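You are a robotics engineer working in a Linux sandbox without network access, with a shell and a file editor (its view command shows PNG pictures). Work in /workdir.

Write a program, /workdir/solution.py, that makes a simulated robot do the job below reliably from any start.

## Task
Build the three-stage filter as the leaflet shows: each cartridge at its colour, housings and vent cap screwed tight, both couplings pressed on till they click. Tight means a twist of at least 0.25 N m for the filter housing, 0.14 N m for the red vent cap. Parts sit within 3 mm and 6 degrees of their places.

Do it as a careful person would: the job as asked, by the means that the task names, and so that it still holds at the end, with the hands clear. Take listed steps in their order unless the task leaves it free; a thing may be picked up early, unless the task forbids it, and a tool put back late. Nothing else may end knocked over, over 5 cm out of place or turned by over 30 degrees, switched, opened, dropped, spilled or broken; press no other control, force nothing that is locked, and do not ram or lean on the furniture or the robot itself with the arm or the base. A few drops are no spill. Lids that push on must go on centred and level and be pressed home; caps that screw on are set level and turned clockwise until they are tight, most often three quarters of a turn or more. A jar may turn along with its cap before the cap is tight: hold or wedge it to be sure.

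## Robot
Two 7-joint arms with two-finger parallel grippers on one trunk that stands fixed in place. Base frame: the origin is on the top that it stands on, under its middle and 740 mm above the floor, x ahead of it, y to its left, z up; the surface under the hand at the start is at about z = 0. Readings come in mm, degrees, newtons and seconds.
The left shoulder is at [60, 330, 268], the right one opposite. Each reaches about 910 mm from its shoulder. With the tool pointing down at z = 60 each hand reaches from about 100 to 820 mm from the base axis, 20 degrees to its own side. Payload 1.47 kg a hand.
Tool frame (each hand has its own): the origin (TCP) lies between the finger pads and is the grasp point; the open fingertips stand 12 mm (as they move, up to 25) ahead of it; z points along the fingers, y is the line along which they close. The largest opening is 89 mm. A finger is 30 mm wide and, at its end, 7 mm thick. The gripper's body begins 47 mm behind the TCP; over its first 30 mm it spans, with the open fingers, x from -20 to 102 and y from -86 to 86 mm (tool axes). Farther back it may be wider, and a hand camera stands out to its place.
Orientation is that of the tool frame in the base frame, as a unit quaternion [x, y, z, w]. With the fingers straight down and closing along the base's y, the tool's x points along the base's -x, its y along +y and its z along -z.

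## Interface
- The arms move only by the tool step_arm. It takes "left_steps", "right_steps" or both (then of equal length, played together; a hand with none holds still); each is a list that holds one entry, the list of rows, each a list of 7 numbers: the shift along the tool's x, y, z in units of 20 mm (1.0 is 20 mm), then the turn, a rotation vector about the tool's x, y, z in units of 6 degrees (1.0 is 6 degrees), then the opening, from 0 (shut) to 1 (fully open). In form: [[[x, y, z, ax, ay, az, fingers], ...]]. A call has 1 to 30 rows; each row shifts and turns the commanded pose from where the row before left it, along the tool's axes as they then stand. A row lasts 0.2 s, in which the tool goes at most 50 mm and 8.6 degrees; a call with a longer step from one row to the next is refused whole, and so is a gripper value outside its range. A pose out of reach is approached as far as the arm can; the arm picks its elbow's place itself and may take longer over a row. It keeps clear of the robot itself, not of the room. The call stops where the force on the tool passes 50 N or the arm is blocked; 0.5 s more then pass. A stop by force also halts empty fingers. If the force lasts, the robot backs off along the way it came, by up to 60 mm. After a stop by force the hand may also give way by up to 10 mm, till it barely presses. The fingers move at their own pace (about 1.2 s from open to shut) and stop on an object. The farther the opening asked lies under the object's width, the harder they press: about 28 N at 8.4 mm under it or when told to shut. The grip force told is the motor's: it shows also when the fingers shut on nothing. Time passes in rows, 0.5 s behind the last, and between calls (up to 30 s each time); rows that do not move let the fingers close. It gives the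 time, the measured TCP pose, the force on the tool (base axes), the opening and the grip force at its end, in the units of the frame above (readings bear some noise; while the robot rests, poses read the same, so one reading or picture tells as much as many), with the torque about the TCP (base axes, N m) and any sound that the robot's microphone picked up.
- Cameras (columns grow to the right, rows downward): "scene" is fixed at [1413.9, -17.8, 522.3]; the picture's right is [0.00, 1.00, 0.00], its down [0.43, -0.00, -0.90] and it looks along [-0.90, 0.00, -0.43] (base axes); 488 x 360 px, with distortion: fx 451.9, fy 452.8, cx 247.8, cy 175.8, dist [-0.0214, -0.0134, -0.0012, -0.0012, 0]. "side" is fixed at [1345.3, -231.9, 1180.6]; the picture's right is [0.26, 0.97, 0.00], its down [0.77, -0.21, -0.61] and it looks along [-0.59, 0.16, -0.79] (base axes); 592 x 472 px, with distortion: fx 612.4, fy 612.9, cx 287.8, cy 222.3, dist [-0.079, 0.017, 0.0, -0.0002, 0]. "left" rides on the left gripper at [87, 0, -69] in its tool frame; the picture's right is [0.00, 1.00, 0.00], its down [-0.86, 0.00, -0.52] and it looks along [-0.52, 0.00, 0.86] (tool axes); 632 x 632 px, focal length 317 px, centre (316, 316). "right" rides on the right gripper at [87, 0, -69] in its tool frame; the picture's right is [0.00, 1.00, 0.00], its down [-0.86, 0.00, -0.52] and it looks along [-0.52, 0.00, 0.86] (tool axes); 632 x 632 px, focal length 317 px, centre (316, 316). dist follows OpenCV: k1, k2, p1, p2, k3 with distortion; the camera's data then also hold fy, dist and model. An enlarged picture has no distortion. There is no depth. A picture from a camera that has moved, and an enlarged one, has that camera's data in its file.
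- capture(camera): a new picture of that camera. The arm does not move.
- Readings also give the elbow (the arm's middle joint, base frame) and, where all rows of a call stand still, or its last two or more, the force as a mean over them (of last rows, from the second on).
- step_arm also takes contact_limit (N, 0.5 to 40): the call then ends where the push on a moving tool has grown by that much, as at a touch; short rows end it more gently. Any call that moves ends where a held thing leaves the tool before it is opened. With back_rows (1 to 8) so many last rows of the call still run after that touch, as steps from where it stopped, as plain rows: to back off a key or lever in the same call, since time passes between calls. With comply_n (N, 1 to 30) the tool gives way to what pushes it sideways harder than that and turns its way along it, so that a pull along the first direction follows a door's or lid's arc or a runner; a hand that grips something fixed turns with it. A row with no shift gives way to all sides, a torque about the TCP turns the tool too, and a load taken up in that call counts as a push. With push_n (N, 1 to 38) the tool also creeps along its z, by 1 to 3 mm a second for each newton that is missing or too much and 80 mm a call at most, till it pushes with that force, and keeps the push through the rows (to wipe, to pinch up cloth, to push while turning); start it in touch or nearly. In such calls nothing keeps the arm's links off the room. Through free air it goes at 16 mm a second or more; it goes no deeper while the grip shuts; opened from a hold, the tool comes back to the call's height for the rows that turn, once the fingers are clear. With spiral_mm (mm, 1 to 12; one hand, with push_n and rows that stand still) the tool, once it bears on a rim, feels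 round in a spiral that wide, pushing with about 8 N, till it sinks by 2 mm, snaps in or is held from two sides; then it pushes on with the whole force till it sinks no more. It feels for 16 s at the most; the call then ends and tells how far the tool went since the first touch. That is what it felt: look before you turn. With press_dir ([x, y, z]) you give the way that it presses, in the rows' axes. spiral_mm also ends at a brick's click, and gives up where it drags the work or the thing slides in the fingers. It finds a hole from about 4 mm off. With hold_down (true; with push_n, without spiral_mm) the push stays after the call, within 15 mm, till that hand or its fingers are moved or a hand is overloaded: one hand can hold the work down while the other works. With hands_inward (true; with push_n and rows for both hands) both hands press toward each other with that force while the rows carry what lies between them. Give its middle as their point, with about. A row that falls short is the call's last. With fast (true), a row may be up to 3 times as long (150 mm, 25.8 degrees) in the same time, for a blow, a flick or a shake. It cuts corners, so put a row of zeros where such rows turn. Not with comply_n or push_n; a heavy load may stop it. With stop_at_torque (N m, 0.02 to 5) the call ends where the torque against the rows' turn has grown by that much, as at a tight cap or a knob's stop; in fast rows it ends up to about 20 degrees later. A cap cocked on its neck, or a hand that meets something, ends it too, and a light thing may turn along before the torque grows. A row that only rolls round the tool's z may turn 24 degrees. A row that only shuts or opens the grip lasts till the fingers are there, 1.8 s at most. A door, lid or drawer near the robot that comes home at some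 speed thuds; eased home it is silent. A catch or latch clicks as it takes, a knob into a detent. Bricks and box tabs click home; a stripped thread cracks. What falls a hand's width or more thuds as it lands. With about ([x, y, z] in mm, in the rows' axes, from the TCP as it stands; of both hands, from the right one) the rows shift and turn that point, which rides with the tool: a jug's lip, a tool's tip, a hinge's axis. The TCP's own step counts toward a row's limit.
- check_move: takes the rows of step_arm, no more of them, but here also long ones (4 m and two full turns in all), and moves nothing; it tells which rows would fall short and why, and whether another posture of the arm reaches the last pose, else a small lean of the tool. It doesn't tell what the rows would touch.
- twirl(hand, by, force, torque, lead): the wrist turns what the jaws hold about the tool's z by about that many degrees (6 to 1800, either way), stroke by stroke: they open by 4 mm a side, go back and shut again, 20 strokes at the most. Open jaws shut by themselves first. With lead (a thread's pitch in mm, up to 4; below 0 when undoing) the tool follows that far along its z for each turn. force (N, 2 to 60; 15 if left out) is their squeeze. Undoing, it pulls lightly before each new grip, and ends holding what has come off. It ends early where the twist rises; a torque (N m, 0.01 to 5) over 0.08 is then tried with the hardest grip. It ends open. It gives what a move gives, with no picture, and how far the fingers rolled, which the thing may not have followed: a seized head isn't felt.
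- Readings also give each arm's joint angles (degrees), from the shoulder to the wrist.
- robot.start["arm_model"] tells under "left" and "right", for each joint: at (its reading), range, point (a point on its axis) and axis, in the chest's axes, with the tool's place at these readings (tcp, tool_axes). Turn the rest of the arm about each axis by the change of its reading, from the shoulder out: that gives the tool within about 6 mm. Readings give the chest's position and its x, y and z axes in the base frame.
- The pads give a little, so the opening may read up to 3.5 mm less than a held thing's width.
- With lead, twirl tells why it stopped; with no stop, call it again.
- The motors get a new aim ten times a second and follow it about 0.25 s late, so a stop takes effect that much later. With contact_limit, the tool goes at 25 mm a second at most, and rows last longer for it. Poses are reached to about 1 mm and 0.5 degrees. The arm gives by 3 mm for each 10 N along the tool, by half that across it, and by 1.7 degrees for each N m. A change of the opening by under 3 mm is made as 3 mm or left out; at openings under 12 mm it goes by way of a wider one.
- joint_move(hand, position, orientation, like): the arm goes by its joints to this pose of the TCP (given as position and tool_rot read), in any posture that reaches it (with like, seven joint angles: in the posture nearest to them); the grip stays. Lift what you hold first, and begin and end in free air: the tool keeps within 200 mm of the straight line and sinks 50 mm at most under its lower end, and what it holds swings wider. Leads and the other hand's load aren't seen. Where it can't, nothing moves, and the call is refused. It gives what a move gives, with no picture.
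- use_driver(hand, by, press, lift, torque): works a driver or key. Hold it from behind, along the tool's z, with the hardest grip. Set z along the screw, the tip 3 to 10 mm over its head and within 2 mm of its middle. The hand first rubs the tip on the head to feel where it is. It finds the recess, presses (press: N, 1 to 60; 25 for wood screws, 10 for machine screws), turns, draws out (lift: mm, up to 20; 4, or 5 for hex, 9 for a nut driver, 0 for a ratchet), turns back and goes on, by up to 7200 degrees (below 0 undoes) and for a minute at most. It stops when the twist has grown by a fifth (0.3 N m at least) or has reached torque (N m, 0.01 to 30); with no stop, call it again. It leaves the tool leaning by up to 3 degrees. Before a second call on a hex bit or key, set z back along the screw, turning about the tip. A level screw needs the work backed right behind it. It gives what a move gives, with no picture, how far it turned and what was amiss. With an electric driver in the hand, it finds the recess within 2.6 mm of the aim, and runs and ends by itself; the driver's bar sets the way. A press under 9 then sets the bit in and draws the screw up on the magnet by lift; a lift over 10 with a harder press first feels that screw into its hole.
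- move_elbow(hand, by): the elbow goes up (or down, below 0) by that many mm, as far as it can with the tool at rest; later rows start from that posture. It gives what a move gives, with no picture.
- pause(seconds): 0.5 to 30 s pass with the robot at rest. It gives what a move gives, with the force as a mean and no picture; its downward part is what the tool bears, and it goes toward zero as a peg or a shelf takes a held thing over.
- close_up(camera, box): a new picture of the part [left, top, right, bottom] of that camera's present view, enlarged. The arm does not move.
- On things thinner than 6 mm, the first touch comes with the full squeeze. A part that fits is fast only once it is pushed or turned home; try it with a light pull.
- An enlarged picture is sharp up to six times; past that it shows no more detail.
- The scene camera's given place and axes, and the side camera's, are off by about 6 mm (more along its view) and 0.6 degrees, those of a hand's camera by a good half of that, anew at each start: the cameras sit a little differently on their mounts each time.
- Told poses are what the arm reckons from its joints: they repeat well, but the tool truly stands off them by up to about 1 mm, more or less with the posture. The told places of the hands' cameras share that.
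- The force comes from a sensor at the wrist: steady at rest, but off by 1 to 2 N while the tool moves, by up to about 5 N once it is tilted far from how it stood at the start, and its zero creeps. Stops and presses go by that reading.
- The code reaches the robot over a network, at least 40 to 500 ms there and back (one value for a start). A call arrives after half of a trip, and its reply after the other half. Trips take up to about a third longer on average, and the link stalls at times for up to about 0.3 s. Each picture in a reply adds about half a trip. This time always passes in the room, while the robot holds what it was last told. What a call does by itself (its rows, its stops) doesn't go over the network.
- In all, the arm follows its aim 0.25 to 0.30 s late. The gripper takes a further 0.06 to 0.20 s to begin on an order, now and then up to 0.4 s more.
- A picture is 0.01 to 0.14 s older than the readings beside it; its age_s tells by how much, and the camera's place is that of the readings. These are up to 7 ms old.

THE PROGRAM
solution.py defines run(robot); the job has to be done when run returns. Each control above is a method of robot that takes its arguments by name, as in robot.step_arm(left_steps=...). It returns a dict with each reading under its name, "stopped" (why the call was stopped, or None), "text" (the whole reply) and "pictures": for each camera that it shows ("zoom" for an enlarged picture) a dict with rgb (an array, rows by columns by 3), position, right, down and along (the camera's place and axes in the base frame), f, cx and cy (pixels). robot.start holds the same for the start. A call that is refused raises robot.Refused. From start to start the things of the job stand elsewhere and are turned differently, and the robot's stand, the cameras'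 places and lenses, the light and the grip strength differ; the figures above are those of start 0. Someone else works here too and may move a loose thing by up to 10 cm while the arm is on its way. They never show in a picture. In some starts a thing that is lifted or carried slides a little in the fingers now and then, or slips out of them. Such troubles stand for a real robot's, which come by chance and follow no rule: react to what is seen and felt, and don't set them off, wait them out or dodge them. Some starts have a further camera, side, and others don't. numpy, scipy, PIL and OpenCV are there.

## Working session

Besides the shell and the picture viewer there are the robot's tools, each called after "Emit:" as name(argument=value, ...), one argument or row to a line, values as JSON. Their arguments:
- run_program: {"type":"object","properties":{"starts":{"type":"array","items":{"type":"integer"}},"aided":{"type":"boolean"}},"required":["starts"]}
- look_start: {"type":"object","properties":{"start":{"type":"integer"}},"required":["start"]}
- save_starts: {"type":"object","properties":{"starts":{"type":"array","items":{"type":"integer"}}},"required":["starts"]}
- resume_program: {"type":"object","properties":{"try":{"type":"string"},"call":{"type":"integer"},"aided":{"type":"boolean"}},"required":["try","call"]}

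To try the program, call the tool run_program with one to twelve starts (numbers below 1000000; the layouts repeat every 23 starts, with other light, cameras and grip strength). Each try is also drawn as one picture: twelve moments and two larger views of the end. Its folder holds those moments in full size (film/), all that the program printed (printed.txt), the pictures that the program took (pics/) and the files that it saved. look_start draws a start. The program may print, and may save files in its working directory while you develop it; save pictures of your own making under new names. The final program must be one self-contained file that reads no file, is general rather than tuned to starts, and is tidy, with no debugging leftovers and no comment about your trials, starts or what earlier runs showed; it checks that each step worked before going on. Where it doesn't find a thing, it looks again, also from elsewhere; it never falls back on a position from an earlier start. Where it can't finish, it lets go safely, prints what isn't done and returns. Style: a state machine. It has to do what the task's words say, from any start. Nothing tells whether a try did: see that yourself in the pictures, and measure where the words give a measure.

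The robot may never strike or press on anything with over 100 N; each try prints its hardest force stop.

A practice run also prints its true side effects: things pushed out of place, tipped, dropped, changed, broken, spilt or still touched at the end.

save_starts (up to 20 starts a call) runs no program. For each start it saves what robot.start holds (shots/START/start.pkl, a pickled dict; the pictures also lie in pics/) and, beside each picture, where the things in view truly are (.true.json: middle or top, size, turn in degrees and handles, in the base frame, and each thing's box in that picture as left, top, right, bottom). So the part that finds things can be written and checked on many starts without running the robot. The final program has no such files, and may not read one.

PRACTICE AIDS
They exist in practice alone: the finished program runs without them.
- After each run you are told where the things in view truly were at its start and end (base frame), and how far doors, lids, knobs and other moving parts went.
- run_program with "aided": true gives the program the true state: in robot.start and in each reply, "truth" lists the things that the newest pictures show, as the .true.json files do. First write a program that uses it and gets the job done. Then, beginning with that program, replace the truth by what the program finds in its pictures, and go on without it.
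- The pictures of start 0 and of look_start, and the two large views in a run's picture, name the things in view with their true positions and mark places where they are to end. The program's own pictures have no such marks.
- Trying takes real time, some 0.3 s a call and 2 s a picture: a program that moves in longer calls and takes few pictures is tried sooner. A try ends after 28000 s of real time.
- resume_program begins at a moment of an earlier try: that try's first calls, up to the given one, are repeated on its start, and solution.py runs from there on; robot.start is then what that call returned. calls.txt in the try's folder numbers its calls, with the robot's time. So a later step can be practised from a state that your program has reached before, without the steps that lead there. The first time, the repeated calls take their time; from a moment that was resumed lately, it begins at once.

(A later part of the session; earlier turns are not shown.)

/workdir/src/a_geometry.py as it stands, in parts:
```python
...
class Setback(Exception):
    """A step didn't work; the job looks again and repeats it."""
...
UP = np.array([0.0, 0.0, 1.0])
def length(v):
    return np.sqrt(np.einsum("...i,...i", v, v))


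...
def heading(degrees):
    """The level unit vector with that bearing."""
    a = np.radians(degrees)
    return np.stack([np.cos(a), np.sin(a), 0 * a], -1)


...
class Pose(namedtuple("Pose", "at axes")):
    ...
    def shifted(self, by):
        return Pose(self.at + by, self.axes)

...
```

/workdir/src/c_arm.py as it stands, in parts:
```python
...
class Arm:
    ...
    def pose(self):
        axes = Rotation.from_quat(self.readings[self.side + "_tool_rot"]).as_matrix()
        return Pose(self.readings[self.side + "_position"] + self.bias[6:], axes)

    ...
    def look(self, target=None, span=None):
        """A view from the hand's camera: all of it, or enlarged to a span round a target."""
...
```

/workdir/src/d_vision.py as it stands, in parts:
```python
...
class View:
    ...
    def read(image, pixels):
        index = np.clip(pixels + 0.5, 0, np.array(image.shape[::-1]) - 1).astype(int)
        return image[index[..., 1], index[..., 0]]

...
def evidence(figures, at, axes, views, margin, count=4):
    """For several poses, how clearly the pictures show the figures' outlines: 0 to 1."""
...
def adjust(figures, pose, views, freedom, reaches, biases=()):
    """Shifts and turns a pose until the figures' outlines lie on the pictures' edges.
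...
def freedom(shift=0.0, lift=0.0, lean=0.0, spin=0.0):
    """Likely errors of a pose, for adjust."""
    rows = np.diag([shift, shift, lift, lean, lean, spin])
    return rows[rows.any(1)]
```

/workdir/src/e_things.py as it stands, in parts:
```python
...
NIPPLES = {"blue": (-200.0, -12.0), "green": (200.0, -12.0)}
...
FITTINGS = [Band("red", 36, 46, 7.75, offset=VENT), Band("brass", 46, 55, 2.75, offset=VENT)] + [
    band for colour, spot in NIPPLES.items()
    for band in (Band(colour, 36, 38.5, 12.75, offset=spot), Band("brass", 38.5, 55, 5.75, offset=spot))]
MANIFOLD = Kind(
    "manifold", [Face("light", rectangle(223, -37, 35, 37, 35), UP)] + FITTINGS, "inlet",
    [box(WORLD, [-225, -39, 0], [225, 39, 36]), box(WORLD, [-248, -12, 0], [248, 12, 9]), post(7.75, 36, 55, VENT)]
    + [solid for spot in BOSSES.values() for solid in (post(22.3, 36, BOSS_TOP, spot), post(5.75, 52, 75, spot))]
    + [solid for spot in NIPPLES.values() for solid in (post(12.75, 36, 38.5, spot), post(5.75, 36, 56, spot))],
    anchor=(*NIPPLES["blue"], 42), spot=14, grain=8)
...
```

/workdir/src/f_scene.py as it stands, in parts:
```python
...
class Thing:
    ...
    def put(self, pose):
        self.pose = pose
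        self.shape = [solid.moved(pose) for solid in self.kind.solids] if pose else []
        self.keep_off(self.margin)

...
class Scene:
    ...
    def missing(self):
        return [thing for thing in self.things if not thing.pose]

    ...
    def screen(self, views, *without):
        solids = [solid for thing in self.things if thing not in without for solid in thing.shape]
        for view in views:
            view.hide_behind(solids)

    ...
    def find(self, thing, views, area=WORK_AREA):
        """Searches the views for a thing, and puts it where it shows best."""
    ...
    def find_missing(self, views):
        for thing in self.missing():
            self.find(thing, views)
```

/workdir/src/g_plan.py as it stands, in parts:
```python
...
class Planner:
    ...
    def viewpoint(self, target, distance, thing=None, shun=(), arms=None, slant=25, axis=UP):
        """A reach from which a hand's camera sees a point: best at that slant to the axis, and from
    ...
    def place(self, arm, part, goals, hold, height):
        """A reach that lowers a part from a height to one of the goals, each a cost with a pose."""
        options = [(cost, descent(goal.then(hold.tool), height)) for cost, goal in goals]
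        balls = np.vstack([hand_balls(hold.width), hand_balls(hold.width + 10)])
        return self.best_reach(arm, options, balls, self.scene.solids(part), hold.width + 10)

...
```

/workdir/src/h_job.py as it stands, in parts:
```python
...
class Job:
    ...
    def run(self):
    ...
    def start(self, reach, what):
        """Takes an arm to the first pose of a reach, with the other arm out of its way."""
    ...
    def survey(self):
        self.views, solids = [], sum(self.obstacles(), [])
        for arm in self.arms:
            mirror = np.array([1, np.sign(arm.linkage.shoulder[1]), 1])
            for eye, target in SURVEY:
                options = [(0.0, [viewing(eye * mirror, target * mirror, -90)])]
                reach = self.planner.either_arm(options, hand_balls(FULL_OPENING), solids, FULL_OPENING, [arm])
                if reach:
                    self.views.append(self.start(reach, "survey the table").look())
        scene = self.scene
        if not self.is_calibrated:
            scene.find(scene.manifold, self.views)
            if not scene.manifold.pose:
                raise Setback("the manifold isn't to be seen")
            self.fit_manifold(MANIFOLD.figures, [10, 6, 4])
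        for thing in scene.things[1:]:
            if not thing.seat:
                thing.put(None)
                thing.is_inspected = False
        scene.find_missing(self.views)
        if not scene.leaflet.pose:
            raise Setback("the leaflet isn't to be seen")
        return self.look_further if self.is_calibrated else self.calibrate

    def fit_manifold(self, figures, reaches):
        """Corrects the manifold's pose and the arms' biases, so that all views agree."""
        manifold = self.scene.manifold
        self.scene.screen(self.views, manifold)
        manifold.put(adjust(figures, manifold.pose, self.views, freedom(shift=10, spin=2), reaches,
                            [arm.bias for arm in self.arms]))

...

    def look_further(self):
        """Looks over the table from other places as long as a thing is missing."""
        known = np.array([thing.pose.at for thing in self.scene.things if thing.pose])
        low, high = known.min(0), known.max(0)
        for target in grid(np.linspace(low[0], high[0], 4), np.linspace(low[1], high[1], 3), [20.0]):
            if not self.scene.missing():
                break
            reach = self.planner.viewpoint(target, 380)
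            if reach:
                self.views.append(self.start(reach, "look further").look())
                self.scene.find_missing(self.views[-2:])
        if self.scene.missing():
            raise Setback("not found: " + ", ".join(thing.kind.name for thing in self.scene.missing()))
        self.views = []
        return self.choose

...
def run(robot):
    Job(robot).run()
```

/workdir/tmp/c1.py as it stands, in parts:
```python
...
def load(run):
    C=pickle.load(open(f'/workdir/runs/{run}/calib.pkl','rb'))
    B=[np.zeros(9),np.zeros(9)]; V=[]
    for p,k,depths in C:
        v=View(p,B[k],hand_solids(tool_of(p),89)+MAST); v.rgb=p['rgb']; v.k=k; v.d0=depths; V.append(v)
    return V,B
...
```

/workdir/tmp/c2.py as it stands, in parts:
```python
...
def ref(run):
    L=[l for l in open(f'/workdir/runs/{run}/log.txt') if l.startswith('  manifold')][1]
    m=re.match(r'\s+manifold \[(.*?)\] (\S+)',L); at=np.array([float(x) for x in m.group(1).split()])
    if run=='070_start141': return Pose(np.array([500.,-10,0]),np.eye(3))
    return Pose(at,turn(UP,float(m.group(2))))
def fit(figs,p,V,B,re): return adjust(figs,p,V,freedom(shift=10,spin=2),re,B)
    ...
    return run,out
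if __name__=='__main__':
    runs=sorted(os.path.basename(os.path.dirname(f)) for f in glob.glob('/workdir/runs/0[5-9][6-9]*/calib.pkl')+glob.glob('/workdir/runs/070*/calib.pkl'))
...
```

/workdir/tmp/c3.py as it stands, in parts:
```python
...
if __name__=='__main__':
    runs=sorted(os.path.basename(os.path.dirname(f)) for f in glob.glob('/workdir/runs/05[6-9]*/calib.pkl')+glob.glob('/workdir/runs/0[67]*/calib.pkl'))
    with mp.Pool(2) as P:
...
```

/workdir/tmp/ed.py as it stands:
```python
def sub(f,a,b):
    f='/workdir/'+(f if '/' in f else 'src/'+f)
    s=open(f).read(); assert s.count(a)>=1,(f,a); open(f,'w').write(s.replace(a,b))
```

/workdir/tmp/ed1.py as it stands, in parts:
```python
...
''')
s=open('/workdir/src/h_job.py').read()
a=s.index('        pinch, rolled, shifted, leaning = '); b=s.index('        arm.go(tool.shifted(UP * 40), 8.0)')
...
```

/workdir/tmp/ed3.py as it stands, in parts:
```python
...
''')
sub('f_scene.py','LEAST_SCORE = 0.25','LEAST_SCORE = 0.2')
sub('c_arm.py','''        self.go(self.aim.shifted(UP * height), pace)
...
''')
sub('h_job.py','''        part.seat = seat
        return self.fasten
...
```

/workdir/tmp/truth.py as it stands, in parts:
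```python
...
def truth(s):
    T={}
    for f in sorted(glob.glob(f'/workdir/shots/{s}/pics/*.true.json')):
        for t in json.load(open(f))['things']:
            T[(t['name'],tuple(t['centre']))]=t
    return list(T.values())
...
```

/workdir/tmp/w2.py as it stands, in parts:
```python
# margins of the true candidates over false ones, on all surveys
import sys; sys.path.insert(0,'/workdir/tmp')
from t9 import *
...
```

```bash
cd /workdir && cp -r src tmp/src_bak_071 && python3 - <<'EOF'
import sys; sys.path.insert(0,'/workdir/tmp')
from ed import sub
sub('h_job.py','''            self.fit_manifold(MANIFOLD.figures, [10, 6, 4])
        for thing in scene.things[1:]:
            if not thing.seat:
                thing.put(None)
                thing.is_inspected = False
        scene.find_missing(self.views)
''','''            self.fit_manifold(MANIFOLD.figures, self.views, [10, 6, 4])
        scene.find_loose_things(self.views)
''')
old=open('/workdir/src/h_job.py').read()
a=old.index('    def fit_manifold'); b=old.index('    def look_further')
new='''    def fit_manifold(self, figures, views, reaches):
        """Corrects the manifold's pose and the arms' biases, so that the views agree."""
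        manifold = self.scene.manifold
        self.scene.screen(views, manifold)
        manifold.put(adjust(figures, manifold.pose, views, freedom(shift=10, spin=2), reaches,
                            [arm.bias for arm in self.arms]))

    def calibrate(self):
        """Looks at both nipples with both hands, to learn what each camera is off by."""
        scene, manifold, rough = self.scene, self.scene.manifold, self.scene.manifold.pose
        close = {arm: [] for arm in self.arms}
        for arm, spot in itertools.product(self.arms, NIPPLES.values()):
            target, views = rough.place([*spot, 45]), []
            for distance in (230, 170):
                reach = self.planner.viewpoint(target, distance, manifold, views, [arm])
                if reach:
                    views.append(self.start(reach, "look at the manifold").look(target, 160))
            close[arm] += views
        surveyed, self.views = self.views, sum(close.values(), self.views)
        for shift in [0 * UP, *20 * heading(np.arange(0, 360, 90))]:
            manifold.put(rough.shifted(shift))
            for arm in self.arms:
                arm.bias[:] = 0
            self.fit_manifold(MANIFOLD.figures, sum(close.values(), []), [24, 18, 12, 8, 5])
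            self.fit_manifold(FITTINGS, self.views, [5, 3, 2, 1.2, 0.8])
            at, axes = manifold.pose
            if all(evidence(FITTINGS, at[None], axes[None], views, 0.8, 8) > 0.38 for views in close.values() if views):
                break
        else:
            raise Setback("the views of the manifold don't agree")
        self.is_calibrated = True
        scene.find_loose_things(surveyed)
        scene.find_missing(self.views)
        return self.look_further

'''
open('/workdir/src/h_job.py','w').write(old[:a]+new+old[b:])
sub('f_scene.py','''            self.find(thing, views)
''','''            self.find(thing, views)

    def find_loose_things(self, views):
        """Forgets where the things are that aren't mounted, and searches for them anew."""
        for thing in self.things[1:]:
            if not thing.seat:
                thing.put(None)
                thing.is_inspected = False
        self.find_missing(views)
''')
EOF
cat > tmp/c7.py <<'EOF'
from c2 import *
def job(run):
    V,B=load(run); R=ref(run); sc=Scene(); t0=time.process_time()
    p=fit(MANIFOLD.figures,R,V[-8:],B,[24,18,12,8,5]); sc.manifold.put(fit(FITTINGS,p,V,B,[5,3,2,1.2,.8]))
    sc.find_loose_things(V[:-8]); m1=[t.kind.name for t in sc.missing()]; sc.find_missing(V)
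    T=pickle.load(open(sorted(glob.glob(f'/workdir/runs/{run}/m_*.pkl'))[0],'rb'))[3][0][3]
    import json
    s=int(run.split('start')[1])%23
    T={}
    for f in glob.glob(f'/workdir/shots/{s}/pics/*.true.json'):
        J=json.load(open(f)); J=J if isinstance(J,list) else J['things']
        for x in J: T[x['name'],tuple(x['centre'])]=x
    out=[]
    for t in sc.things[1:]:
        c=[x for x in T.values() if all(w in x['name'] for w in t.kind.name.split())]
        out.append('--' if not t.pose else '??' if not c else '%.0f'%min(length((t.pose.at-x['centre'])[:2]) for x in c))
    return run,' '.join(out),m1,round(time.process_time()-t0)
if __name__=='__main__':
    runs=sorted(os.path.basename(os.path.dirname(f)) for f in glob.glob('/workdir/runs/05[6-9]*/calib.pkl')+glob.glob('/workdir/runs/0[67]*/calib.pkl'))[::-1][:int(sys.argv[1])]
    with mp.Pool(2) as P:
        for r in P.imap(job,runs): print(*r,flush=True)
EOF
cd tmp && timeout 570 python3 c7.py 30
```

```text
070_start141 2 1 1 1 0 1 1 0 1 1 1 0 1 1 [] 17
070_start130 1 ?? 1 1 1 2 2 1 1 1 1 1 1 2 [] 17
070_start118 1 3 1 1 1 1 1 2 1 2 1 1 1 1 [] 17
070_start117 1 1 1 1 2 1 1 1 2 1 1 1 0 2 [] 17
070_start111 2 3 2 2 1 1 1 2 1 1 3 2 2 2 [] 18
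070_start109 3 1 1 0 1 1 1 1 1 0 1 1 1 1 [] 17
066_start96 2 1 1 1 1 1 1 0 1 1 1 1 1 1 [] 18
066_start95 4 2 1 1 2 2 2 1 1 1 2 1 2 2 [] 18
066_start108 2 0 1 1 1 1 1 2 1 1 1 1 2 1 [] 19
066_start107 1 ?? 1 1 1 0 1 1 1 1 1 1 0 1 [] 18
066_start103 1 0 1 0 1 1 1 1 0 0 1 0 1 0 [] 18
066_start100 1 ?? 1 1 2 1 1 1 2 1 0 1 2 1 [] 18
059_start94 1 2 2 1 1 2 1 1 1 1 2 2 2 1 [] 19
059_start88 2 2 1 1 1 1 1 1 1 1 2 1 1 1 [] 18
059_start84 1 ?? 1 1 1 2 1 1 0 1 1 0 0 1 [] 18
059_start80 1 2 1 1 1 2 1 1 1 1 2 1 1 2 [] 18
059_start77 1 ?? 0 0 1 1 0 0 1 0 2 1 1 1 [] 18
059_start72 1 2 2 1 1 2 2 2 0 2 1 1 1 1 [] 18
058_start86 4 2 2 3 1 2 2 3 2 1 2 2 2 2 [] 18
058_start75 1 1 1 2 1 1 2 1 0 1 1 1 24 ?? [] 18
058_start74 2 0 1 1 1 2 2 1 1 0 1 0 1 1 [] 18
058_start73 1 3 2 2 2 1 1 2 2 2 2 2 3 1 [] 18
058_start71 1 1 1 0 0 1 1 1 2 1 3 1 1 2 [] 18
058_start70 0 2 1 1 1 1 2 1 0 0 2 1 2 1 [] 18
057_start68 2 0 0 1 1 1 1 1 1 1 1 0 1 1 [] 18
057_start67 1 0 1 1 1 1 1 1 1 0 2 1 1 0 [] 18
057_start66 2 0 1 0 0 1 1 0 1 1 0 1 1 0 [] 18
057_start64 2 1 1 0 1 1 0 1 1 1 1 1 1 1 [] 18multiprocessing.pool.RemoteTraceback: 
"""
Traceback (most recent call last):
  File "/workdir/tmp/c7.py", line 6, in job
    T=pickle.load(open(sorted(glob.glob(f'/workdir/runs/{run}/m_*.pkl'))[0],'rb'))[3][0][3]
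                       ~~~~~~~~~~~~~~~~~~~~~~~~~~~~~~~~~~~~~~~~~~~~~~~~~^^^
IndexError: list index out of range
"""

The above exception was the direct cause of the following exception:

Traceback (most recent call last):
  File "/workdir/tmp/c7.py", line 21, in <module>
    for r in P.imap(job,runs): print(*r,flush=True)
             ~~~~~~^^^^^^^^^^
IndexError: list index out of range
```

```bash
cd /workdir && cat runs/070_start118/printed.txt | head -30; grep -n "housing" runs/070_start118/log.txt | head -60 | cut -c1-190
```

```text
fetch: the fingers didn't get the housing
roll_closer: no arm can reach the housing
roll_closer: no arm can reach the housing
roll_closer: no arm can reach the housing
roll_closer: no arm can reach the housing
roll_closer: no arm can reach the housing
roll_closer: no arm can reach the housing
roll_closer: no arm can reach the housing
roll_closer: no arm can reach the housing
not done: the housing at (90.0, 0.0) on the manifold
not done: the blue coupling at (-200.0, -12.0) on the manifold
not done: the green coupling at (200.0, -12.0) on the manifold
340:inspect call 370 t=758 cpu=49 wall=651 housing
348:  035_inspect housing ok=True sc=0.60 at [812.5 -45.5  28.5] tilt 90.0 moved [-0.1 -0.   0. ] 0.0 err [-0.5 -0.5 -0.5] ttilt 90
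353:inspect call 385 t=782 cpu=51 wall=670 housing
357:  036_inspect housing ok=True sc=0.61 at [888.3 121.8  28.5] tilt 90.0 moved [-0.  0.  0.] 0.0 err [ 0.3 -0.2 -0.5] ttilt 90
362:inspect call 396 t=797 cpu=52 wall=682 housing
365:  037_inspect housing ok=True sc=0.50 at [ 854.4 -179.9   28.5] tilt 90.0 moved [0. 0. 0.] 0.0 err [-0.6  0.1 -0.5] ttilt 90
371:  plan housing right slant 45 stop None 1s
372:fetch call 407 t=814 cpu=54 wall=696 housing
376:  038_fetch housing ok=True sc=0.38 at [813.2 -44.   28.5] tilt 90.0 moved [0.4 1.5 0. ] 0.9 err [ 0.2  1.  -0.5] ttilt 90
383:set_on_seat call 419 t=836 cpu=54 wall=711 housing
387:  039_set_on_seat housing sc=0.75>0.75 at [408.3 -11.1 231.5] tilt 0.0 moved [0. 0. 0.] 0.0 err [-1.7 -0.1 -0.5] ttilt 2
399:screw_tight call 436 t=876 cpu=55 wall=747 housing
414:check call 451 t=1004 cpu=56 wall=845 housing
419:  040_check housing ok=True sc=0.53 at [408.9  -9.6  96.1] tilt 0.4 moved [-0.6  0.9  0.1] 0.4 err [-1.1  0.4  0.1] ttilt 0
421:  plan housing right slant 135 stop [ 320.  -240.    28.5] 3s
422:fetch call 457 t=1012 cpu=59 wall=854 housing
427:  041_fetch housing ok=True sc=0.53 at [ 854.3 -179.9   28.5] tilt 90.0 moved [-0.1 -0.2  0. ] 0.1 err [-0.7  0.1 -0.5] ttilt 90
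433:set_aside call 469 t=1037 cpu=60 wall=869 housing
436:  042_set_aside housing sc=0.45>0.45 at [ 318.4 -240.2  123.2] tilt 89.9 moved [0. 0. 0.] 0.0 err [-1.6 -1.2  0.2] ttilt 90
442:inspect call 478 t=1060 cpu=60 wall=890 housing
448:  043_inspect housing ok=True sc=0.62 at [ 324.9 -239.8   28.5] tilt 90.0 moved [-0.  0.  0.] 0.1 err [-1.1 -0.8 -0.5] ttilt 90
452:  plan housing right slant 45 stop None 1s
453:fetch call 490 t=1079 cpu=62 wall=904 housing
459:  044_fetch housing ok=True sc=0.46 at [ 324.8 -238.5   28.5] tilt 90.0 moved [-0.3  1.   0. ] 0.7 err [-1.2  0.5 -0.5] ttilt 90
464:SETBACK the fingers didn't get the housing
465:recover call 502 t=1101 cpu=63 wall=917 housing
469:inspect call 504 t=1108 cpu=63 wall=921 housing
478:  045_inspect housing ok=True sc=0.64 at [ 336.4 -158.4   28.5] tilt 90.0 moved [-0.1 -0.1  0. ] 0.0 err [-0.6  0.6 -0.5] ttilt 90
485:  plan housing right slant 45 stop None 1s
486:fetch call 522 t=1140 cpu=65 wall=943 housing
490:  046_fetch housing ok=True sc=0.50 at [ 335.8 -157.6   28.5] tilt 90.0 moved [-0.2  0.8  0. ] 0.3 err [-1.2  1.4 -0.5] ttilt 90
496:set_on_seat call 533 t=1161 cpu=65 wall=959 housing
499:  047_set_on_seat housing sc=0.61>0.61 at [498.2 -11.1 231.9] tilt 0.1 moved [0. 0. 0.] 0.0 err [-1.8 -0.1 -1.1] ttilt 0
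510:screw_tight call 548 t=1198 cpu=66 wall=994 housing
521:check call 559 t=1296 cpu=66 wall=1069 housing
525:  048_check housing ok=True sc=0.48 at [498.8  -9.8  96.1] tilt 0.6 moved [-0.7  0.8  0.1] 0.6 err [-1.2  0.2  0.1] ttilt 0
527:roll_closer call 564 t=1304 cpu=72 wall=1081 housing
545:inspect call 580 t=1343 cpu=74 wall=1106 housing
554:  049_inspect housing ok=True sc=0.60 at [880.2 123.3  28.5] tilt 90.0 moved [-0.  0.  0.] 0.1 err [ 0.2 -0.7 -0.5] ttilt 90
559:roll_closer call 596 t=1369 cpu=82 wall=1131 housing
569:inspect call 605 t=1393 cpu=82 wall=1144 housing
573:  050_inspect housing ok=True sc=0.61 at [907.4 117.7  28.5] tilt 90.0 moved [-0.  0.  0.] 0.0 err [ 0.4 -0.3 -0.5] ttilt 90
577:roll_closer call 615 t=1406 cpu=90 wall=1162 housing
578:SETBACK no arm can reach the housing
579:recover call 615 t=1406 cpu=91 wall=1163 housing
583:inspect call 617 t=1421 cpu=91 wall=1171 housing
587:  051_inspect housing ok=True sc=0.60 at [907.2 117.8  28.5] tilt 90.0 moved [-0.  0.  0.] 0.1 err [ 0.2 -0.2 -0.5] ttilt 90
592:roll_closer call 628 t=1436 cpu=100 wall=1190 housing
593:SETBACK no arm can reach the housing
594:recover call 628 t=1436 cpu=101 wall=1191 housing
598:inspect call 630 t=1450 cpu=101 wall=1199 housing
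602:  052_inspect housing ok=True sc=0.60 at [907.3 117.8  28.5] tilt 90.0 moved [0. 0. 0.] 0.0 err [ 0.3 -0.2 -0.5] ttilt 90
607:roll_closer call 641 t=1464 cpu=109 wall=1217 housing
608:SETBACK no arm can reach the housing
609:recover call 641 t=1464 cpu=110 wall=1218 housing
613:inspect call 643 t=1478 cpu=110 wall=1225 housing
617:  053_inspect housing ok=True sc=0.60 at [907.3 117.6  28.5] tilt 90.0 moved [-0.  0.  0.] 0.1 err [ 0.3 -0.4 -0.5] ttilt 90
621:roll_closer call 653 t=1494 cpu=118 wall=1243 housing
622:SETBACK no arm can reach the housing
623:recover call 653 t=1494 cpu=119 wall=1244 housing
```

```bash
cd /workdir && sed -n '433,468p;527,576p' runs/070_start118/log.txt | cut -c1-200; cat src/g_plan.py
```

```text
set_aside call 469 t=1037 cpu=60 wall=869 housing
    #470 joint_move right [ 36.  14. -13.  96.  -4.  67.  57.] [ 580. -126.  254.]
    #471 joint_move right [ 68.  -0. -22. 140. -30.  78. 153.] [ 320. -215.  129.] OFF [-21.2   0.1  21.2   0.1   0.1  -0.1  -0.1]
  042_set_aside housing sc=0.45>0.45 at [ 318.4 -240.2  123.2] tilt 89.9 moved [0. 0. 0.] 0.0 err [-1.6 -1.2  0.2] ttilt 90
    #475 step_arm right [ 321.9 -214.4   53.5] F [-0.1  0.2 -0.4] o 55.2  
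    #476 step_arm right [ 322.3 -214.6   33.3] F [-0.2 -0.2  0.9] o 55.2 stopped in row 30 (right hand): the force on the tool changed by as much as was asked; the commanded pose now lies on the row's
    #477 step_arm right [ 322.3 -214.5   33.3] F [0.2 0.1 0.2] o 69.5  
    #478 step_arm right [ 321.6 -214.6  128.6] F [0.1 0.4 0.4] o 69.5  
choose call 478 t=1060 cpu=60 wall=890 
inspect call 478 t=1060 cpu=60 wall=890 housing
    #479 joint_move right [ 54.   8.   1. 126. -22.  81. 155.] [ 320. -116.  137.]
    #480 step_arm right [ 319.6 -116.1  137.2] F [0.1 0.1 0.6] o 88.9  
    #483 joint_move right [ 23.  -0.   2. 135.  -4.  78.  56.] [ 319. -226.  126.] OFF [ 8.  -0.  -8.1  0.1 -0.   0.  -0.2]
    #484 joint_move right [ -4.  -8.  -0. 144.  15.  74. -44.] [ 313. -294.  127.]
    #485 joint_move right [ -31.  -16.   -3.  153.   34.   71. -143.] [ 320. -364.  137.]
  043_inspect housing ok=True sc=0.62 at [ 324.9 -239.8   28.5] tilt 90.0 moved [-0.  0.  0.] 0.1 err [-1.1 -0.8 -0.5] ttilt 90
    #488 joint_move right [ -43.    6.    1.  145.   39.   77. -158.] [ 325. -381.   94.]
  uneven 0.022 at 63 deg
choose call 490 t=1079 cpu=62 wall=904 
  plan housing right slant 45 stop None 1s
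fetch call 490 t=1079 cpu=62 wall=904 housing
    #491 joint_move right [-35.  -7.   0. 146.  37.  81. -90.] [ 332. -353.  149.]
    #492 joint_move right [-29. -19.   0. 147.  34.  85. -23.] [ 324. -319.  198.]
    #493 joint_move right [-22. -32.   1. 148.  32.  89.  44.] [ 304. -286.  240.]
    #494 joint_move right [-18. -20.   0. 161.  48.  66.  41.] [ 325. -265.  129.]
    #495 step_arm right [ 325.  -264.3  129. ] F [-0.1  0.9  0.1] o 72.8  
  044_fetch housing ok=True sc=0.46 at [ 324.8 -238.5   28.5] tilt 90.0 moved [-0.3  1.   0. ] 0.7 err [-1.2  0.5 -0.5] ttilt 90
    #499 step_arm right [ 326.5 -262.9  128.9] F [-0.2  0.8  0.1] o 72.8  
    #500 step_arm right [ 326.5 -263.2   41.5] F [-0.1  0.8  0. ] o 72.8  
    #501 step_arm right [ 326.5 -263.5   34.1] F [-0.4  0.7  0.2] o 72.8  
    #502 step_arm right [ 326.3 -263.5   34. ] F [-0.2  0.9  0.2] o 0.0  
SETBACK the fingers didn't get the housing
recover call 502 t=1101 cpu=63 wall=917 housing
    #503 step_arm right [ 326.3 -263.5   33.9] F [-0.3  1.   0.2] o 9.9  
    #504 step_arm right [ 326.6 -263.6  129.1] F [-0.1  1.   0.1] o 9.9  
choose call 504 t=1108 cpu=63 wall=921 
roll_closer call 564 t=1304 cpu=72 wall=1081 housing
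    #565 joint_move right [ -7.  -1.   0.  85.  23.  84. -40.] [ 572. -300.  467.] OFF [ 8.8  0.  -8.8 -0.1 -0.1  0.2  0.1]
    #566 joint_move right [-20. -25.   0.  65.   0.  90.   0.] [ 363. -440.  768.]
    #567 joint_move left [ 39.   3.  31.  57. -13.  76. -15.] [ 305. -166.  675.] OFF [ 7.8 -0.6 -8.6  0.4  0.9 -0.3 -0.2]
    #568 joint_move left [ 16.  31.  63.  50. -25.  61. -31.] [ 472. -229.  597.]
  REFUSED joint_move left [ -6.5  59.3  94.5  42.5 -37.2  46.4 -46.4] [726.2 -55.6 588.8] L [16.9, 30.4, 60.8, 50.3, -23.4, 60.5, -31.4] R [-18.6, -24.8, -0.4, 64.8, -1.1, 90.2, 0.6] it found no way t
    #569 joint_move left [  5.  45.  78.  46. -30.  53. -39.] [ 590. -181.  590.]
    #570 joint_move left [ -6.  59.  94.  43. -37.  46. -46.] [726. -56. 589.]
    #571 joint_move left [-24.  98. 102.  47. -51.  39. -41.] [893. 191. 192.]
    #572 joint_move left [-21. 105. 106.  43. -67.  32. -50.] [910. 204. 130.] OFF [-0.9 -1.9 -5.3  0.9  5.5 -1.9 -0.8]
    #573 step_arm left [910.  204.2 130.1] F [ 0.2 -2.3 -1.3] o 45.1  
    #575 step_arm left [910.  204.2 129.7] F [-0.1 -2.1 -1.4] o 45.1  
    #576 step_arm left [909.6 204.2  93.4] F [ 0.4 -2.  -1.3] o 45.1  
    #577 step_arm left [909.2 203.9  85.4] F [ 0.4 -2.  -1.2] o 45.1  
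    #578 step_arm left [909.2 203.8  79. ] F [ 0.5 -1.9 -0.4] o 45.1 stopped in row 13 (left hand): the force on the tool changed by as much as was asked; the commanded pose now lies on the row's line
    #579 step_arm left [871.3 211.5  75. ] F [-0.2 -1.   3.3] o 45.1  
    #580 step_arm left [871.1 212.1 120.8] F [ 0.2 -1.7 -1.1] o 45.1  
choose call 580 t=1343 cpu=74 wall=1106 
inspect call 580 t=1343 cpu=74 wall=1106 housing
    #581 joint_move left [-37.  70.  67.  65. -46.  38. -31.] [855. 295. 186.]
    #582 joint_move left [-38.  38.  44.  65. -31.  56. -21.] [788. 461. 348.]
    #583 joint_move left [-39.   7.  22.  65. -15.  73. -10.] [602. 567. 588.]
    #584 joint_move left [-40. -25.   0.  65.   0.  90.   0.] [307. 537. 768.]
    #585 joint_move right [-8.  2.  6. 66. -0. 67. -9.] [ 638. -350.  640.]
    #586 joint_move right [  3.  29.  13.  67.   0.  44. -18.] [ 793. -164.  412.]
    #587 joint_move right [ 13.  56.  19.  68.   1.  21. -27.] [781.  38. 137.]
    #590 joint_move right [ 29.  59.  -1.  53.  -2.  35. -41.] [783.  64. 155.]
  049_inspect housing ok=True sc=0.60 at [880.2 123.3  28.5] tilt 90.0 moved [-0.  0.  0.] 0.1 err [ 0.2 -0.7 -0.5] ttilt 90
    #593 joint_move right [ 13.  50.  17.  54.   0.  36. -34.] [816.   6. 293.]
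    #594 joint_move right [ -1.  64.  37.  80.   1.  -5. -42.] [780.  23.  94.]
  uneven 0.125 at 72 deg
choose call 596 t=1369 cpu=75 wall=1124 
roll_closer call 596 t=1369 cpu=82 wall=1131 housing
    #597 joint_move right [  5.  47.  21.  70.  21.  24. -41.] [809. -30. 226.]
    #598 joint_move right [ 21.  74.   6.  39.  80.  31. -99.] [829.  77. 129.]
    #599 step_arm right [829.4  76.8 129.5] F [-0.3  1.2  0. ] o 45.1  
    #601 step_arm right [830.5  76.3 128.7] F [-0.4  1.1  0.1] o 45.1  
    #602 step_arm right [830.6  76.8  93.5] F [-0.2  1.3  0.2] o 45.1  
    #603 step_arm right [830.7  76.6  85.1] F [-0.1  1.   0. ] o 45.1  
    #604 step_arm right [830.9  76.3  74. ] F [-0.1  1.4  0. ] o 45.1  
    #605 step_arm right [830.8  76.5 124.5] F [-0.3  1.3  0.2] o 45.1  
choose call 605 t=1393 cpu=82 wall=1144 
inspect call 605 t=1393 cpu=82 wall=1144 housing
    #606 joint_move right [ 25.  57.   1.  62.  29.  26. -42.] [793.  36. 137.]
    #607 step_arm right [793.   35.4 137.6] F [0.  0.9 0. ] o 88.9  
    #610 joint_move right [ 29.  62.  -1.  46.  -1.  38. -42.] [794.  62. 155.]
  050_inspect housing ok=True sc=0.61 at [907.4 117.7  28.5] tilt 90.0 moved [-0.  0.  0.] 0.0 err [ 0.4 -0.3 -0.5] ttilt 90
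    #613 joint_move right [32. 60. -4. 67. -1.  5. 57.] [786.  81. 118.] OFF [ 0.9  0.1 -1.   0.3  4.3 -0.4 -3.1]
  uneven 0.154 at 71 deg
choose call 615 t=1406 cpu=84 wall=1155 
# ---------------------------------------------------------------- planning

HOVER = 95.0
SIGHT = np.array([-np.sin(np.radians(15)), 0.0, np.cos(np.radians(15))])
YAWS = np.arange(0, 360, 15)
RING_LEAN = 18.0
RING_WALL = 22.9
ROLL_ANGLE = 40.0
BOARD_SHIFT = 32.0

Reach = namedtuple("Reach", "cost arm posture poses opening")
Reach.__doc__ = """A posture that an arm travels to, and the poses that it then goes through straight."""

Transfer = namedtuple("Transfer", "cost hold pick stop")
Transfer.__doc__ = """How a part is taken, and the spot where it is put down on its way, if any."""


def cheapest(plans):
    return min(filter(None, plans), key=lambda plan: plan.cost, default=None)


def descent(pose, height):
    """Poses from that height straight down to a pose."""
    return [pose.shifted(UP * z) for z in np.linspace(height, 0, int(height / 45) + 2)]


def from_above(spot, tips, opening, yaw):
    """The upright tool over a spot, with its fingertips at a height and closing along a bearing."""
    return Pose(level(spot) + UP * (tips + fingertip(opening)), frame(-UP, heading(yaw)))


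def viewing(eye, target, yaw):
    """The tool's pose with its camera at the eye and the target well clear of the fingers."""
    axes = frame(target - eye, heading(yaw)) @ frame(SIGHT, [0, 1, 0]).T
    return Pose(eye - axes @ LENS, axes)


def is_lying(pose):
    return abs(pose.axes[2, 2]) < 0.7


def spins(pose):
    """A round part's pose, spun about its axis to each side that a hand may come from, with costs."""
    axis = pose.axes[:, 2]
    if not is_lying(pose):
        return [(0.0, Pose(pose.at, frame(axis, heading(yaw)))) for yaw in YAWS]
    axes = frame(axis, np.cross(axis, UP))
    return [(abs(roll) / 25, Pose(pose.at, axes @ turn(UP, roll))) for roll in (0, -12, 12, -22, 22, -32, 32)]


def tipping(centre, toward, side):
    """Poses that pinch a ring from outside, roll it, and leave it leaning on its peg."""
    pinch = from_above(centre + 0.6 * toward, PEG_TOP - 6.5, 58, bearing(side * toward))
    pivot = level(pinch.at) + 25 * toward + (PEG_TOP - 4) * UP
    rolled = pinch.turned(turn(np.cross(UP, toward), 13), pivot).shifted(-0.4 * UP)
    leaning = rolled.shifted(10 * toward - 4 * UP)
    return [pinch, rolled, leaning, leaning.shifted(HOVER * UP)]


def ring_wall(pose, out):
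    """The middle of what the fingers span when they take a ring's wall on the side that a level direction shows."""
    axis = pose.axes[:, 2]
    return pose.at + RING_WALL * unit(out - UP * (out @ axis) / axis[2])


def leaning_out(tool):
    """Tips a tool that holds a ring (in the ring's frame) outward, so that its inner finger gets past a spigot."""
    out = unit(level(tool.at))
    lean = np.clip(RING_LEAN + 1 + np.degrees(np.arcsin(tool.axes[:, 2] @ out)), 0, RING_LEAN)
    return tool.turned(turn(np.cross(UP, out), lean), RING_WALL * out)


class Planner:
    def __init__(self, scene, arms):
        self.scene, self.arms = scene, arms

    def other(self, arm):
        return self.arms[1 - self.arms.index(arm)]

    @staticmethod
    def best_reach(arm, options, balls, solids, opening, near=None):
        """The cheapest of the options, each a cost with poses, that an arm can go through."""
        lowest = [min(poses, key=lambda pose: pose.at[2]) for _, poses in options]
        hands = np.array([pose.place(balls[:, :3]) for pose in lowest])
        room = clearance(hands, balls[:, 3], [solid for solid in solids if solid is not TABLE], 18.0)
        own_room = clearance(hands, balls[:, 3], PEDESTAL_ZONES + MAST, 24.0)
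        costs = np.array([cost for cost, _ in options]) + (18 - room) / 8 + (24 - own_room) / 5
        usable = np.min([room, own_room, (hands[..., 2] - balls[:, 3]).min(1)], 0) > LEAST_GAP
        best = None
        for i in np.argsort(costs):
            if best and best.cost < costs[i] + 0.6:
                break
            found = usable[i] and arm.posture_for(options[i][1], balls, solids, near)
            if found and (not best or costs[i] + found[1] < best.cost):
                best = Reach(costs[i] + found[1], arm, found[0], options[i][1], opening)
        return best

    def either_arm(self, options, balls, solids, opening, arms=None):
        return cheapest(self.best_reach(arm, options, balls, solids, opening, arm.joints)
                        for arm in arms or self.arms)

    def viewpoint(self, target, distance, thing=None, shun=(), arms=None, slant=25, axis=UP):
        """A reach from which a hand's camera sees a point: best at that slant to the axis, and from
        another side, and rolled another way, than in the views to shun."""
        screens = MAST + PEDESTALS + [s for t in self.scene.things if t is not thing for s in t.shape]
        options = []
        for slope, yaw in itertools.product((8, 25, 40, 52), range(0, 360, 45)):
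            eye = target + distance * turn(heading(yaw), slope) @ UP
            rays = target + grid([-15, 15], [-15, 15], [5]) - eye
            seen_at = min(angle(eye - target, axis), angle(target - eye, axis))
            cost = 4 * (ray_lengths(eye, rays, screens) < 1).mean() + ((seen_at - slant) / 15) ** 2
            cost += sum(max(50 - angle(eye - target, view.told.at - target), 0) / 12 for view in shun)
            for roll in (0, -70, 70, 180):
                tool = viewing(eye, target, yaw + roll)
                likeness = sum(max(120 - angle(tool.axes[:, 1], view.told.axes[:, 0]), 0) / 60 for view in shun)
                options.append((cost + likeness + abs(roll) / 200, [tool]))
        balls = hand_balls(FULL_OPENING) + [0, 0, 0, 20]
        return self.either_arm(options, balls, self.scene.solids(), FULL_OPENING, arms)

    def pick(self, arm, part, pose, hold):
        """A reach that takes a part at a pose. Where the table is in the way, the fingers reach less deep."""
        solids = self.scene.solids(part)
        for extra, play in ((0, 16), (1, 8)):
            balls, options = np.vstack([hand_balls(hold.width), hand_balls(hold.width + play)]), []
            for cost, spun in spins(pose):
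                tool = spun.then(hold.tool)
                lowest = (tool.place(balls[:, :3])[:, 2] - balls[:, 3]).min()
                back = np.clip((2 - lowest) / max(-tool.axes[2, 2], 0.1), 0, hold.spare)
                options.append((cost + extra + back / 12, descent(tool.backed(back), HOVER)))
            reach = self.best_reach(arm, options, balls, solids, hold.width + play)
            if reach:
                return reach
        return None

    def place(self, arm, part, goals, hold, height):
        """A reach that lowers a part from a height to one of the goals, each a cost with a pose."""
        options = [(cost, descent(goal.then(hold.tool), height)) for cost, goal in goals]
        balls = np.vstack([hand_balls(hold.width), hand_balls(hold.width + 10)])
        return self.best_reach(arm, options, balls, self.scene.solids(part), hold.width + 10)

    def mounting(self, arm, part, seat, hold):
        goals = spins(self.scene.seat_pose(seat, seat.rests))
        return self.place(arm, part, goals, hold, seat.meets - seat.rests + 40)

    def holds(self, kind):
        """Each arm with each way to hold a part, and its cost."""
        return [(rank / 6, arm, hold) for rank, hold in enumerate(kind.holds) for arm in self.arms]

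    def direct(self, part, pose, seat, mountings):
        """The cheapest way to take a part at a pose and mount it in one go."""
        best = None
        for i, (cost, arm, hold) in enumerate(self.holds(part.kind)):
            if best and best.cost < cost + 2:
                break
            if i not in mountings:
                mountings[i] = self.mounting(arm, part, seat, hold)
            pick = mountings[i] and self.pick(arm, part, pose, hold)
            best = cheapest([best, pick and Transfer(cost + pick.cost + mountings[i].cost, hold, pick, None)])
        return best

    def free_spots(self, part):
        """Free places among the things on the table, the handiest first."""
        known = [thing.pose.at[:2] for thing in self.scene.things if thing.pose]
        hull = cv2.convexHull(np.float32(known + [arm.linkage.shoulder[:2] for arm in self.arms]))
        cells = grid(np.arange(0, 800, 20), np.arange(-600, 600, 20), [30.0])
        cells = cells[[cv2.pointPolygonTest(hull, tuple(cell[:2]), True) > -10 for cell in cells]]
        solids = [solid for solid in self.scene.solids(part) if solid is not TABLE] + PEDESTALS
        room = clearance(cells[:, None], np.zeros(1), solids, 130.0)
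        spans = np.array([length(level(cells - arm.linkage.shoulder)) for arm in self.arms])
        costs = np.where(room > part.kind.height / 2 + 20, np.abs(spans - 450).max(0) / 5 - room, np.inf)
        spots = []
        while len(spots) < 5 and costs.min() < np.inf:
            spots.append(level(cells[costs.argmin()]))
            costs[length(cells - cells[costs.argmin()]) < 90] = np.inf
        return spots

    def stops(self, arm, part, spot, hold):
        """Poses in which an arm can put a part down at a spot: standing, or lying this way or that."""
        kind = part.kind
        choices = [spins(Pose(spot + UP * kind.height / 2, np.eye(3)))]
        if kind is not RING:
            choices += [spins(Pose(spot + UP * kind.radius, frame(heading(yaw))))[:3] for yaw in range(0, 360, 45)]
        reaches = [self.place(arm, part, goals, hold, HOVER) for goals in choices]
        reaches = sorted(filter(None, reaches), key=lambda reach: reach.cost)
        return [reach.poses[-1].then(hold.tool.inverse()) for reach in reaches]

    def staged(self, part, pose, seat, mountings):
        """A way to take a part at a pose to a free spot, from where it can be mounted."""
        picks = [(cost, hold, self.pick(arm, part, pose, hold)) for cost, arm, hold in self.holds(part.kind)]
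        picks = sorted([entry for entry in picks if entry[2]], key=lambda entry: entry[0] / 3 + entry[2].cost)
        for spot, (_, hold, pick) in itertools.product(self.free_spots(part), picks[:4]):
            for stop in self.stops(pick.arm, part, spot, hold)[:4]:
                if self.direct(part, stop, seat, mountings):
                    return Transfer(pick.cost, hold, pick, stop)
        return None

    def next_transfer(self, pairs):
        """The first of the pairs of part and seat that can be done, with its transfer."""
        mountings = {seat: {} for _, seat in pairs}
        for way, (part, seat) in itertools.product((self.direct, self.staged), pairs):
            transfer = way(part, part.pose, seat, mountings[seat])
            if transfer:
                return part, seat, transfer
        return None

    def past_leaflet(self, plan, subject):
        """Makes a plan that keeps as far from the leaflet as it can."""
        for margin in LEAFLET_MARGINS:
            self.scene.leaflet.keep_off(margin)
            found = plan(subject)
            if found:
                return found
        return None

    def rolling(self, part):
        """A reach that sets the fingertips on a lying part, best just past its top, and rolls it toward the arm."""
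        axis, radius, reaches = part.pose.axes[:, 2], part.kind.radius, []
        balls, own, solids = hand_balls(0.4 * part.kind.height), part.kind.balls(), self.scene.solids(part)
        tips = balls[balls[:, 2] > 0, :3]
        for arm in self.arms:
            home = unit(level(arm.linkage.shoulder - part.pose.at))
            back = unit(home - axis * (home @ axis))
            rolled = part.pose.shifted(radius * back + 3 * UP).place(own[:, :3])
            if back @ home < 0.5 or clearance(rolled[None], own[:, 3], solids + PEDESTALS)[0] < 0:
                continue
            over, options = np.cross(back, UP), []
            for past, along, tilt, yaw, roll in itertools.product(
                    (25, 5, -15), (0.2, -0.45, 0.45), (50, 68), (90, 60, 120), range(0, 360, 90)):
                normal, side = turn(over, past) @ UP, heading(bearing(home) + yaw)
                axes = frame(turn(side, tilt) @ -UP, side) @ turn(UP, roll)
                touch = part.pose.place([0, 0, along * part.kind.height]) + radius * normal
                tool = Pose(touch - axes @ tips[(tips @ axes.T @ normal).argmin()], axes)
                stroke = turn(over, past / 2 - ROLL_ANGLE / 4) @ back * 2 * radius * np.radians(ROLL_ANGLE)
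                cost = 4 * (1 - back @ home) - past / 10 + 3 * abs(along) + roll % 180 / 90
                options.append((cost, descent(tool, 50) + [tool.shifted(stroke)]))
            reaches.append(self.best_reach(arm, options, balls, solids, 0.4 * part.kind.height))
        return cheapest(reaches)

    def span(self, spot):
        """How far a spot lies from the nearer shoulder."""
        return min(length(level(spot - arm.linkage.shoulder)) for arm in self.arms)

    def pulling(self, board, rings, distance):
        """A reach that takes the board across its width and pulls its rings away from the pedestals."""
        solids, options = self.scene.solids(board, *rings), []
        outline = board.pose.place(grid(np.linspace(-125, 125, 11), [-35, 35], [6]))
        for way, along, flip in itertools.product(distance * heading(YAWS), (-105, 0, 105), (90, 270)):
            gap = clearance((outline + way)[None], np.zeros(len(outline)), solids + PEDESTALS)[0]
            gain = min(self.span(ring.pose.at + way) for ring in rings)
            grip = from_above(board.pose.place([along, 0, 0]), 2, 70, bearing(board.pose.axes[:, 0]) + flip)
            options.append((50 * (gap < 3) - gain / 3, descent(grip, HOVER) + [grip.shifted(way)]))
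        return self.either_arm(options, np.vstack([hand_balls(70), hand_balls(82)]), solids, 82)

    def tip(self, ring):
        """A reach that tips a ring up on its peg, best along the board."""
        along = bearing(self.scene.board.pose.axes[:, 0])
        options = []
        for yaw, side in itertools.product(YAWS, (1, -1)):
            pinch, *rest = tipping(ring.pose.at, heading(along + yaw), side)
            options.append((2.0 if yaw % 180 else 0.0, descent(pinch, HOVER) + rest))
        balls = np.vstack([hand_balls(55), hand_balls(64)])
        return self.either_arm(options, balls, self.scene.solids(ring, self.scene.board), 66)

    def pick_ring(self, ring):
        """A reach that takes a ring by its wall, where the fingers get deepest."""
        high, slope, options = bearing(-ring.pose.axes[:, 2]), angle(ring.pose.axes[:, 2], UP), []
        for yaw, flip, depth in itertools.product(YAWS, (0, 180), (6, 4, 2, 0.5, -1)):
            wall = ring_wall(ring.pose, heading(high + yaw))
            tool = from_above(wall, wall[2] - depth, 12, high + yaw + flip)
            options.append((min(yaw, 360 - yaw) * slope / 150 - depth / 2, descent(tool, HOVER)))
        balls = np.vstack([hand_balls(12), hand_balls(24)])
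        return self.either_arm(options, balls, self.scene.solids(ring), 24)

    def mounting_ring(self, arm, ring, seat, tool):
        goals = spins(self.scene.seat_pose(seat, BOSS_TOP + 3))
        options = [(cost, descent(goal.then(tool), HOVER)) for cost, goal in goals]
        balls = hand_balls(16)
        above = balls[:, 2] < -10
        return self.best_reach(arm, options, balls[above], self.scene.solids(ring), 16)

    def over_seat(self, part, tips, width, opening, sweep=(), yaws=YAWS):
        """A reach with the upright tool over a mounted part, from which the hand can roll through a sweep."""
        spot = self.scene.seat_pose(part.seat, 0).at
        balls = np.vstack([hand_balls(width), hand_balls(opening)])
        for lean, hover in ((0, 70), (0, 45), (1.5, 45), (3, 45)):
            reaches = []
            for arm in self.arms:
                tilt = turn(unit(np.cross(spot - arm.linkage.shoulder, UP)), lean)
                options = []
                for yaw in yaws:
                    poses = [from_above(spot, tips, width, yaw - roll).turned(tilt, spot + UP * tips)
                             for roll in (0, *sweep)]
                    options.append((0.0, descent(poses[0], hover) + poses[1:]))
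                reaches.append(self.best_reach(arm, options, balls, self.scene.solids(part), opening, arm.joints))
            if any(reaches):
                return cheapest(reaches)
        return None

    def folded(self, arm):
        """Free postures with the arm drawn in and its hand high."""
        postures = np.array([[swing, -25, 0, 65, 0, 90, 0] for swing in range(-160, 161, 20)], float)
        return postures[arm.gaps(postures, hand_balls(FULL_OPENING), self.scene.solids()) > TRAVEL_GAP]

    def parking(self, arm, way, work):
        """A folded posture for an arm that clears the other one's postures at work and, less
        urgently, those on its way there; None if it may stay."""
        linkage, balls, busy = self.other(arm).linkage, hand_balls(FULL_OPENING), np.vstack([work, way])
        tool, (links, radii) = linkage.tool(busy), linkage.link_balls(busy)
        points = np.concatenate([tool.at[:, None] + balls[:, :3] @ np.swapaxes(tool.axes, 1, 2), links], 1)
        postures = np.vstack([arm.joints, self.folded(arm)])
        room = np.array([clearance(points, np.r_[balls[:, 3], radii], arm.linkage.solids(joints), 90.0)
                         for joints in postures])
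        at_work = np.minimum(room[:, :len(work)].min(1), 40)
        costs = length(postures - arm.joints) / 15 + np.maximum(postures[:, 0], 0) / 10
        costs[0] = 0
        best = (3 * at_work + room.min(1) - costs).argmax()
        return postures[best] if best else None
```

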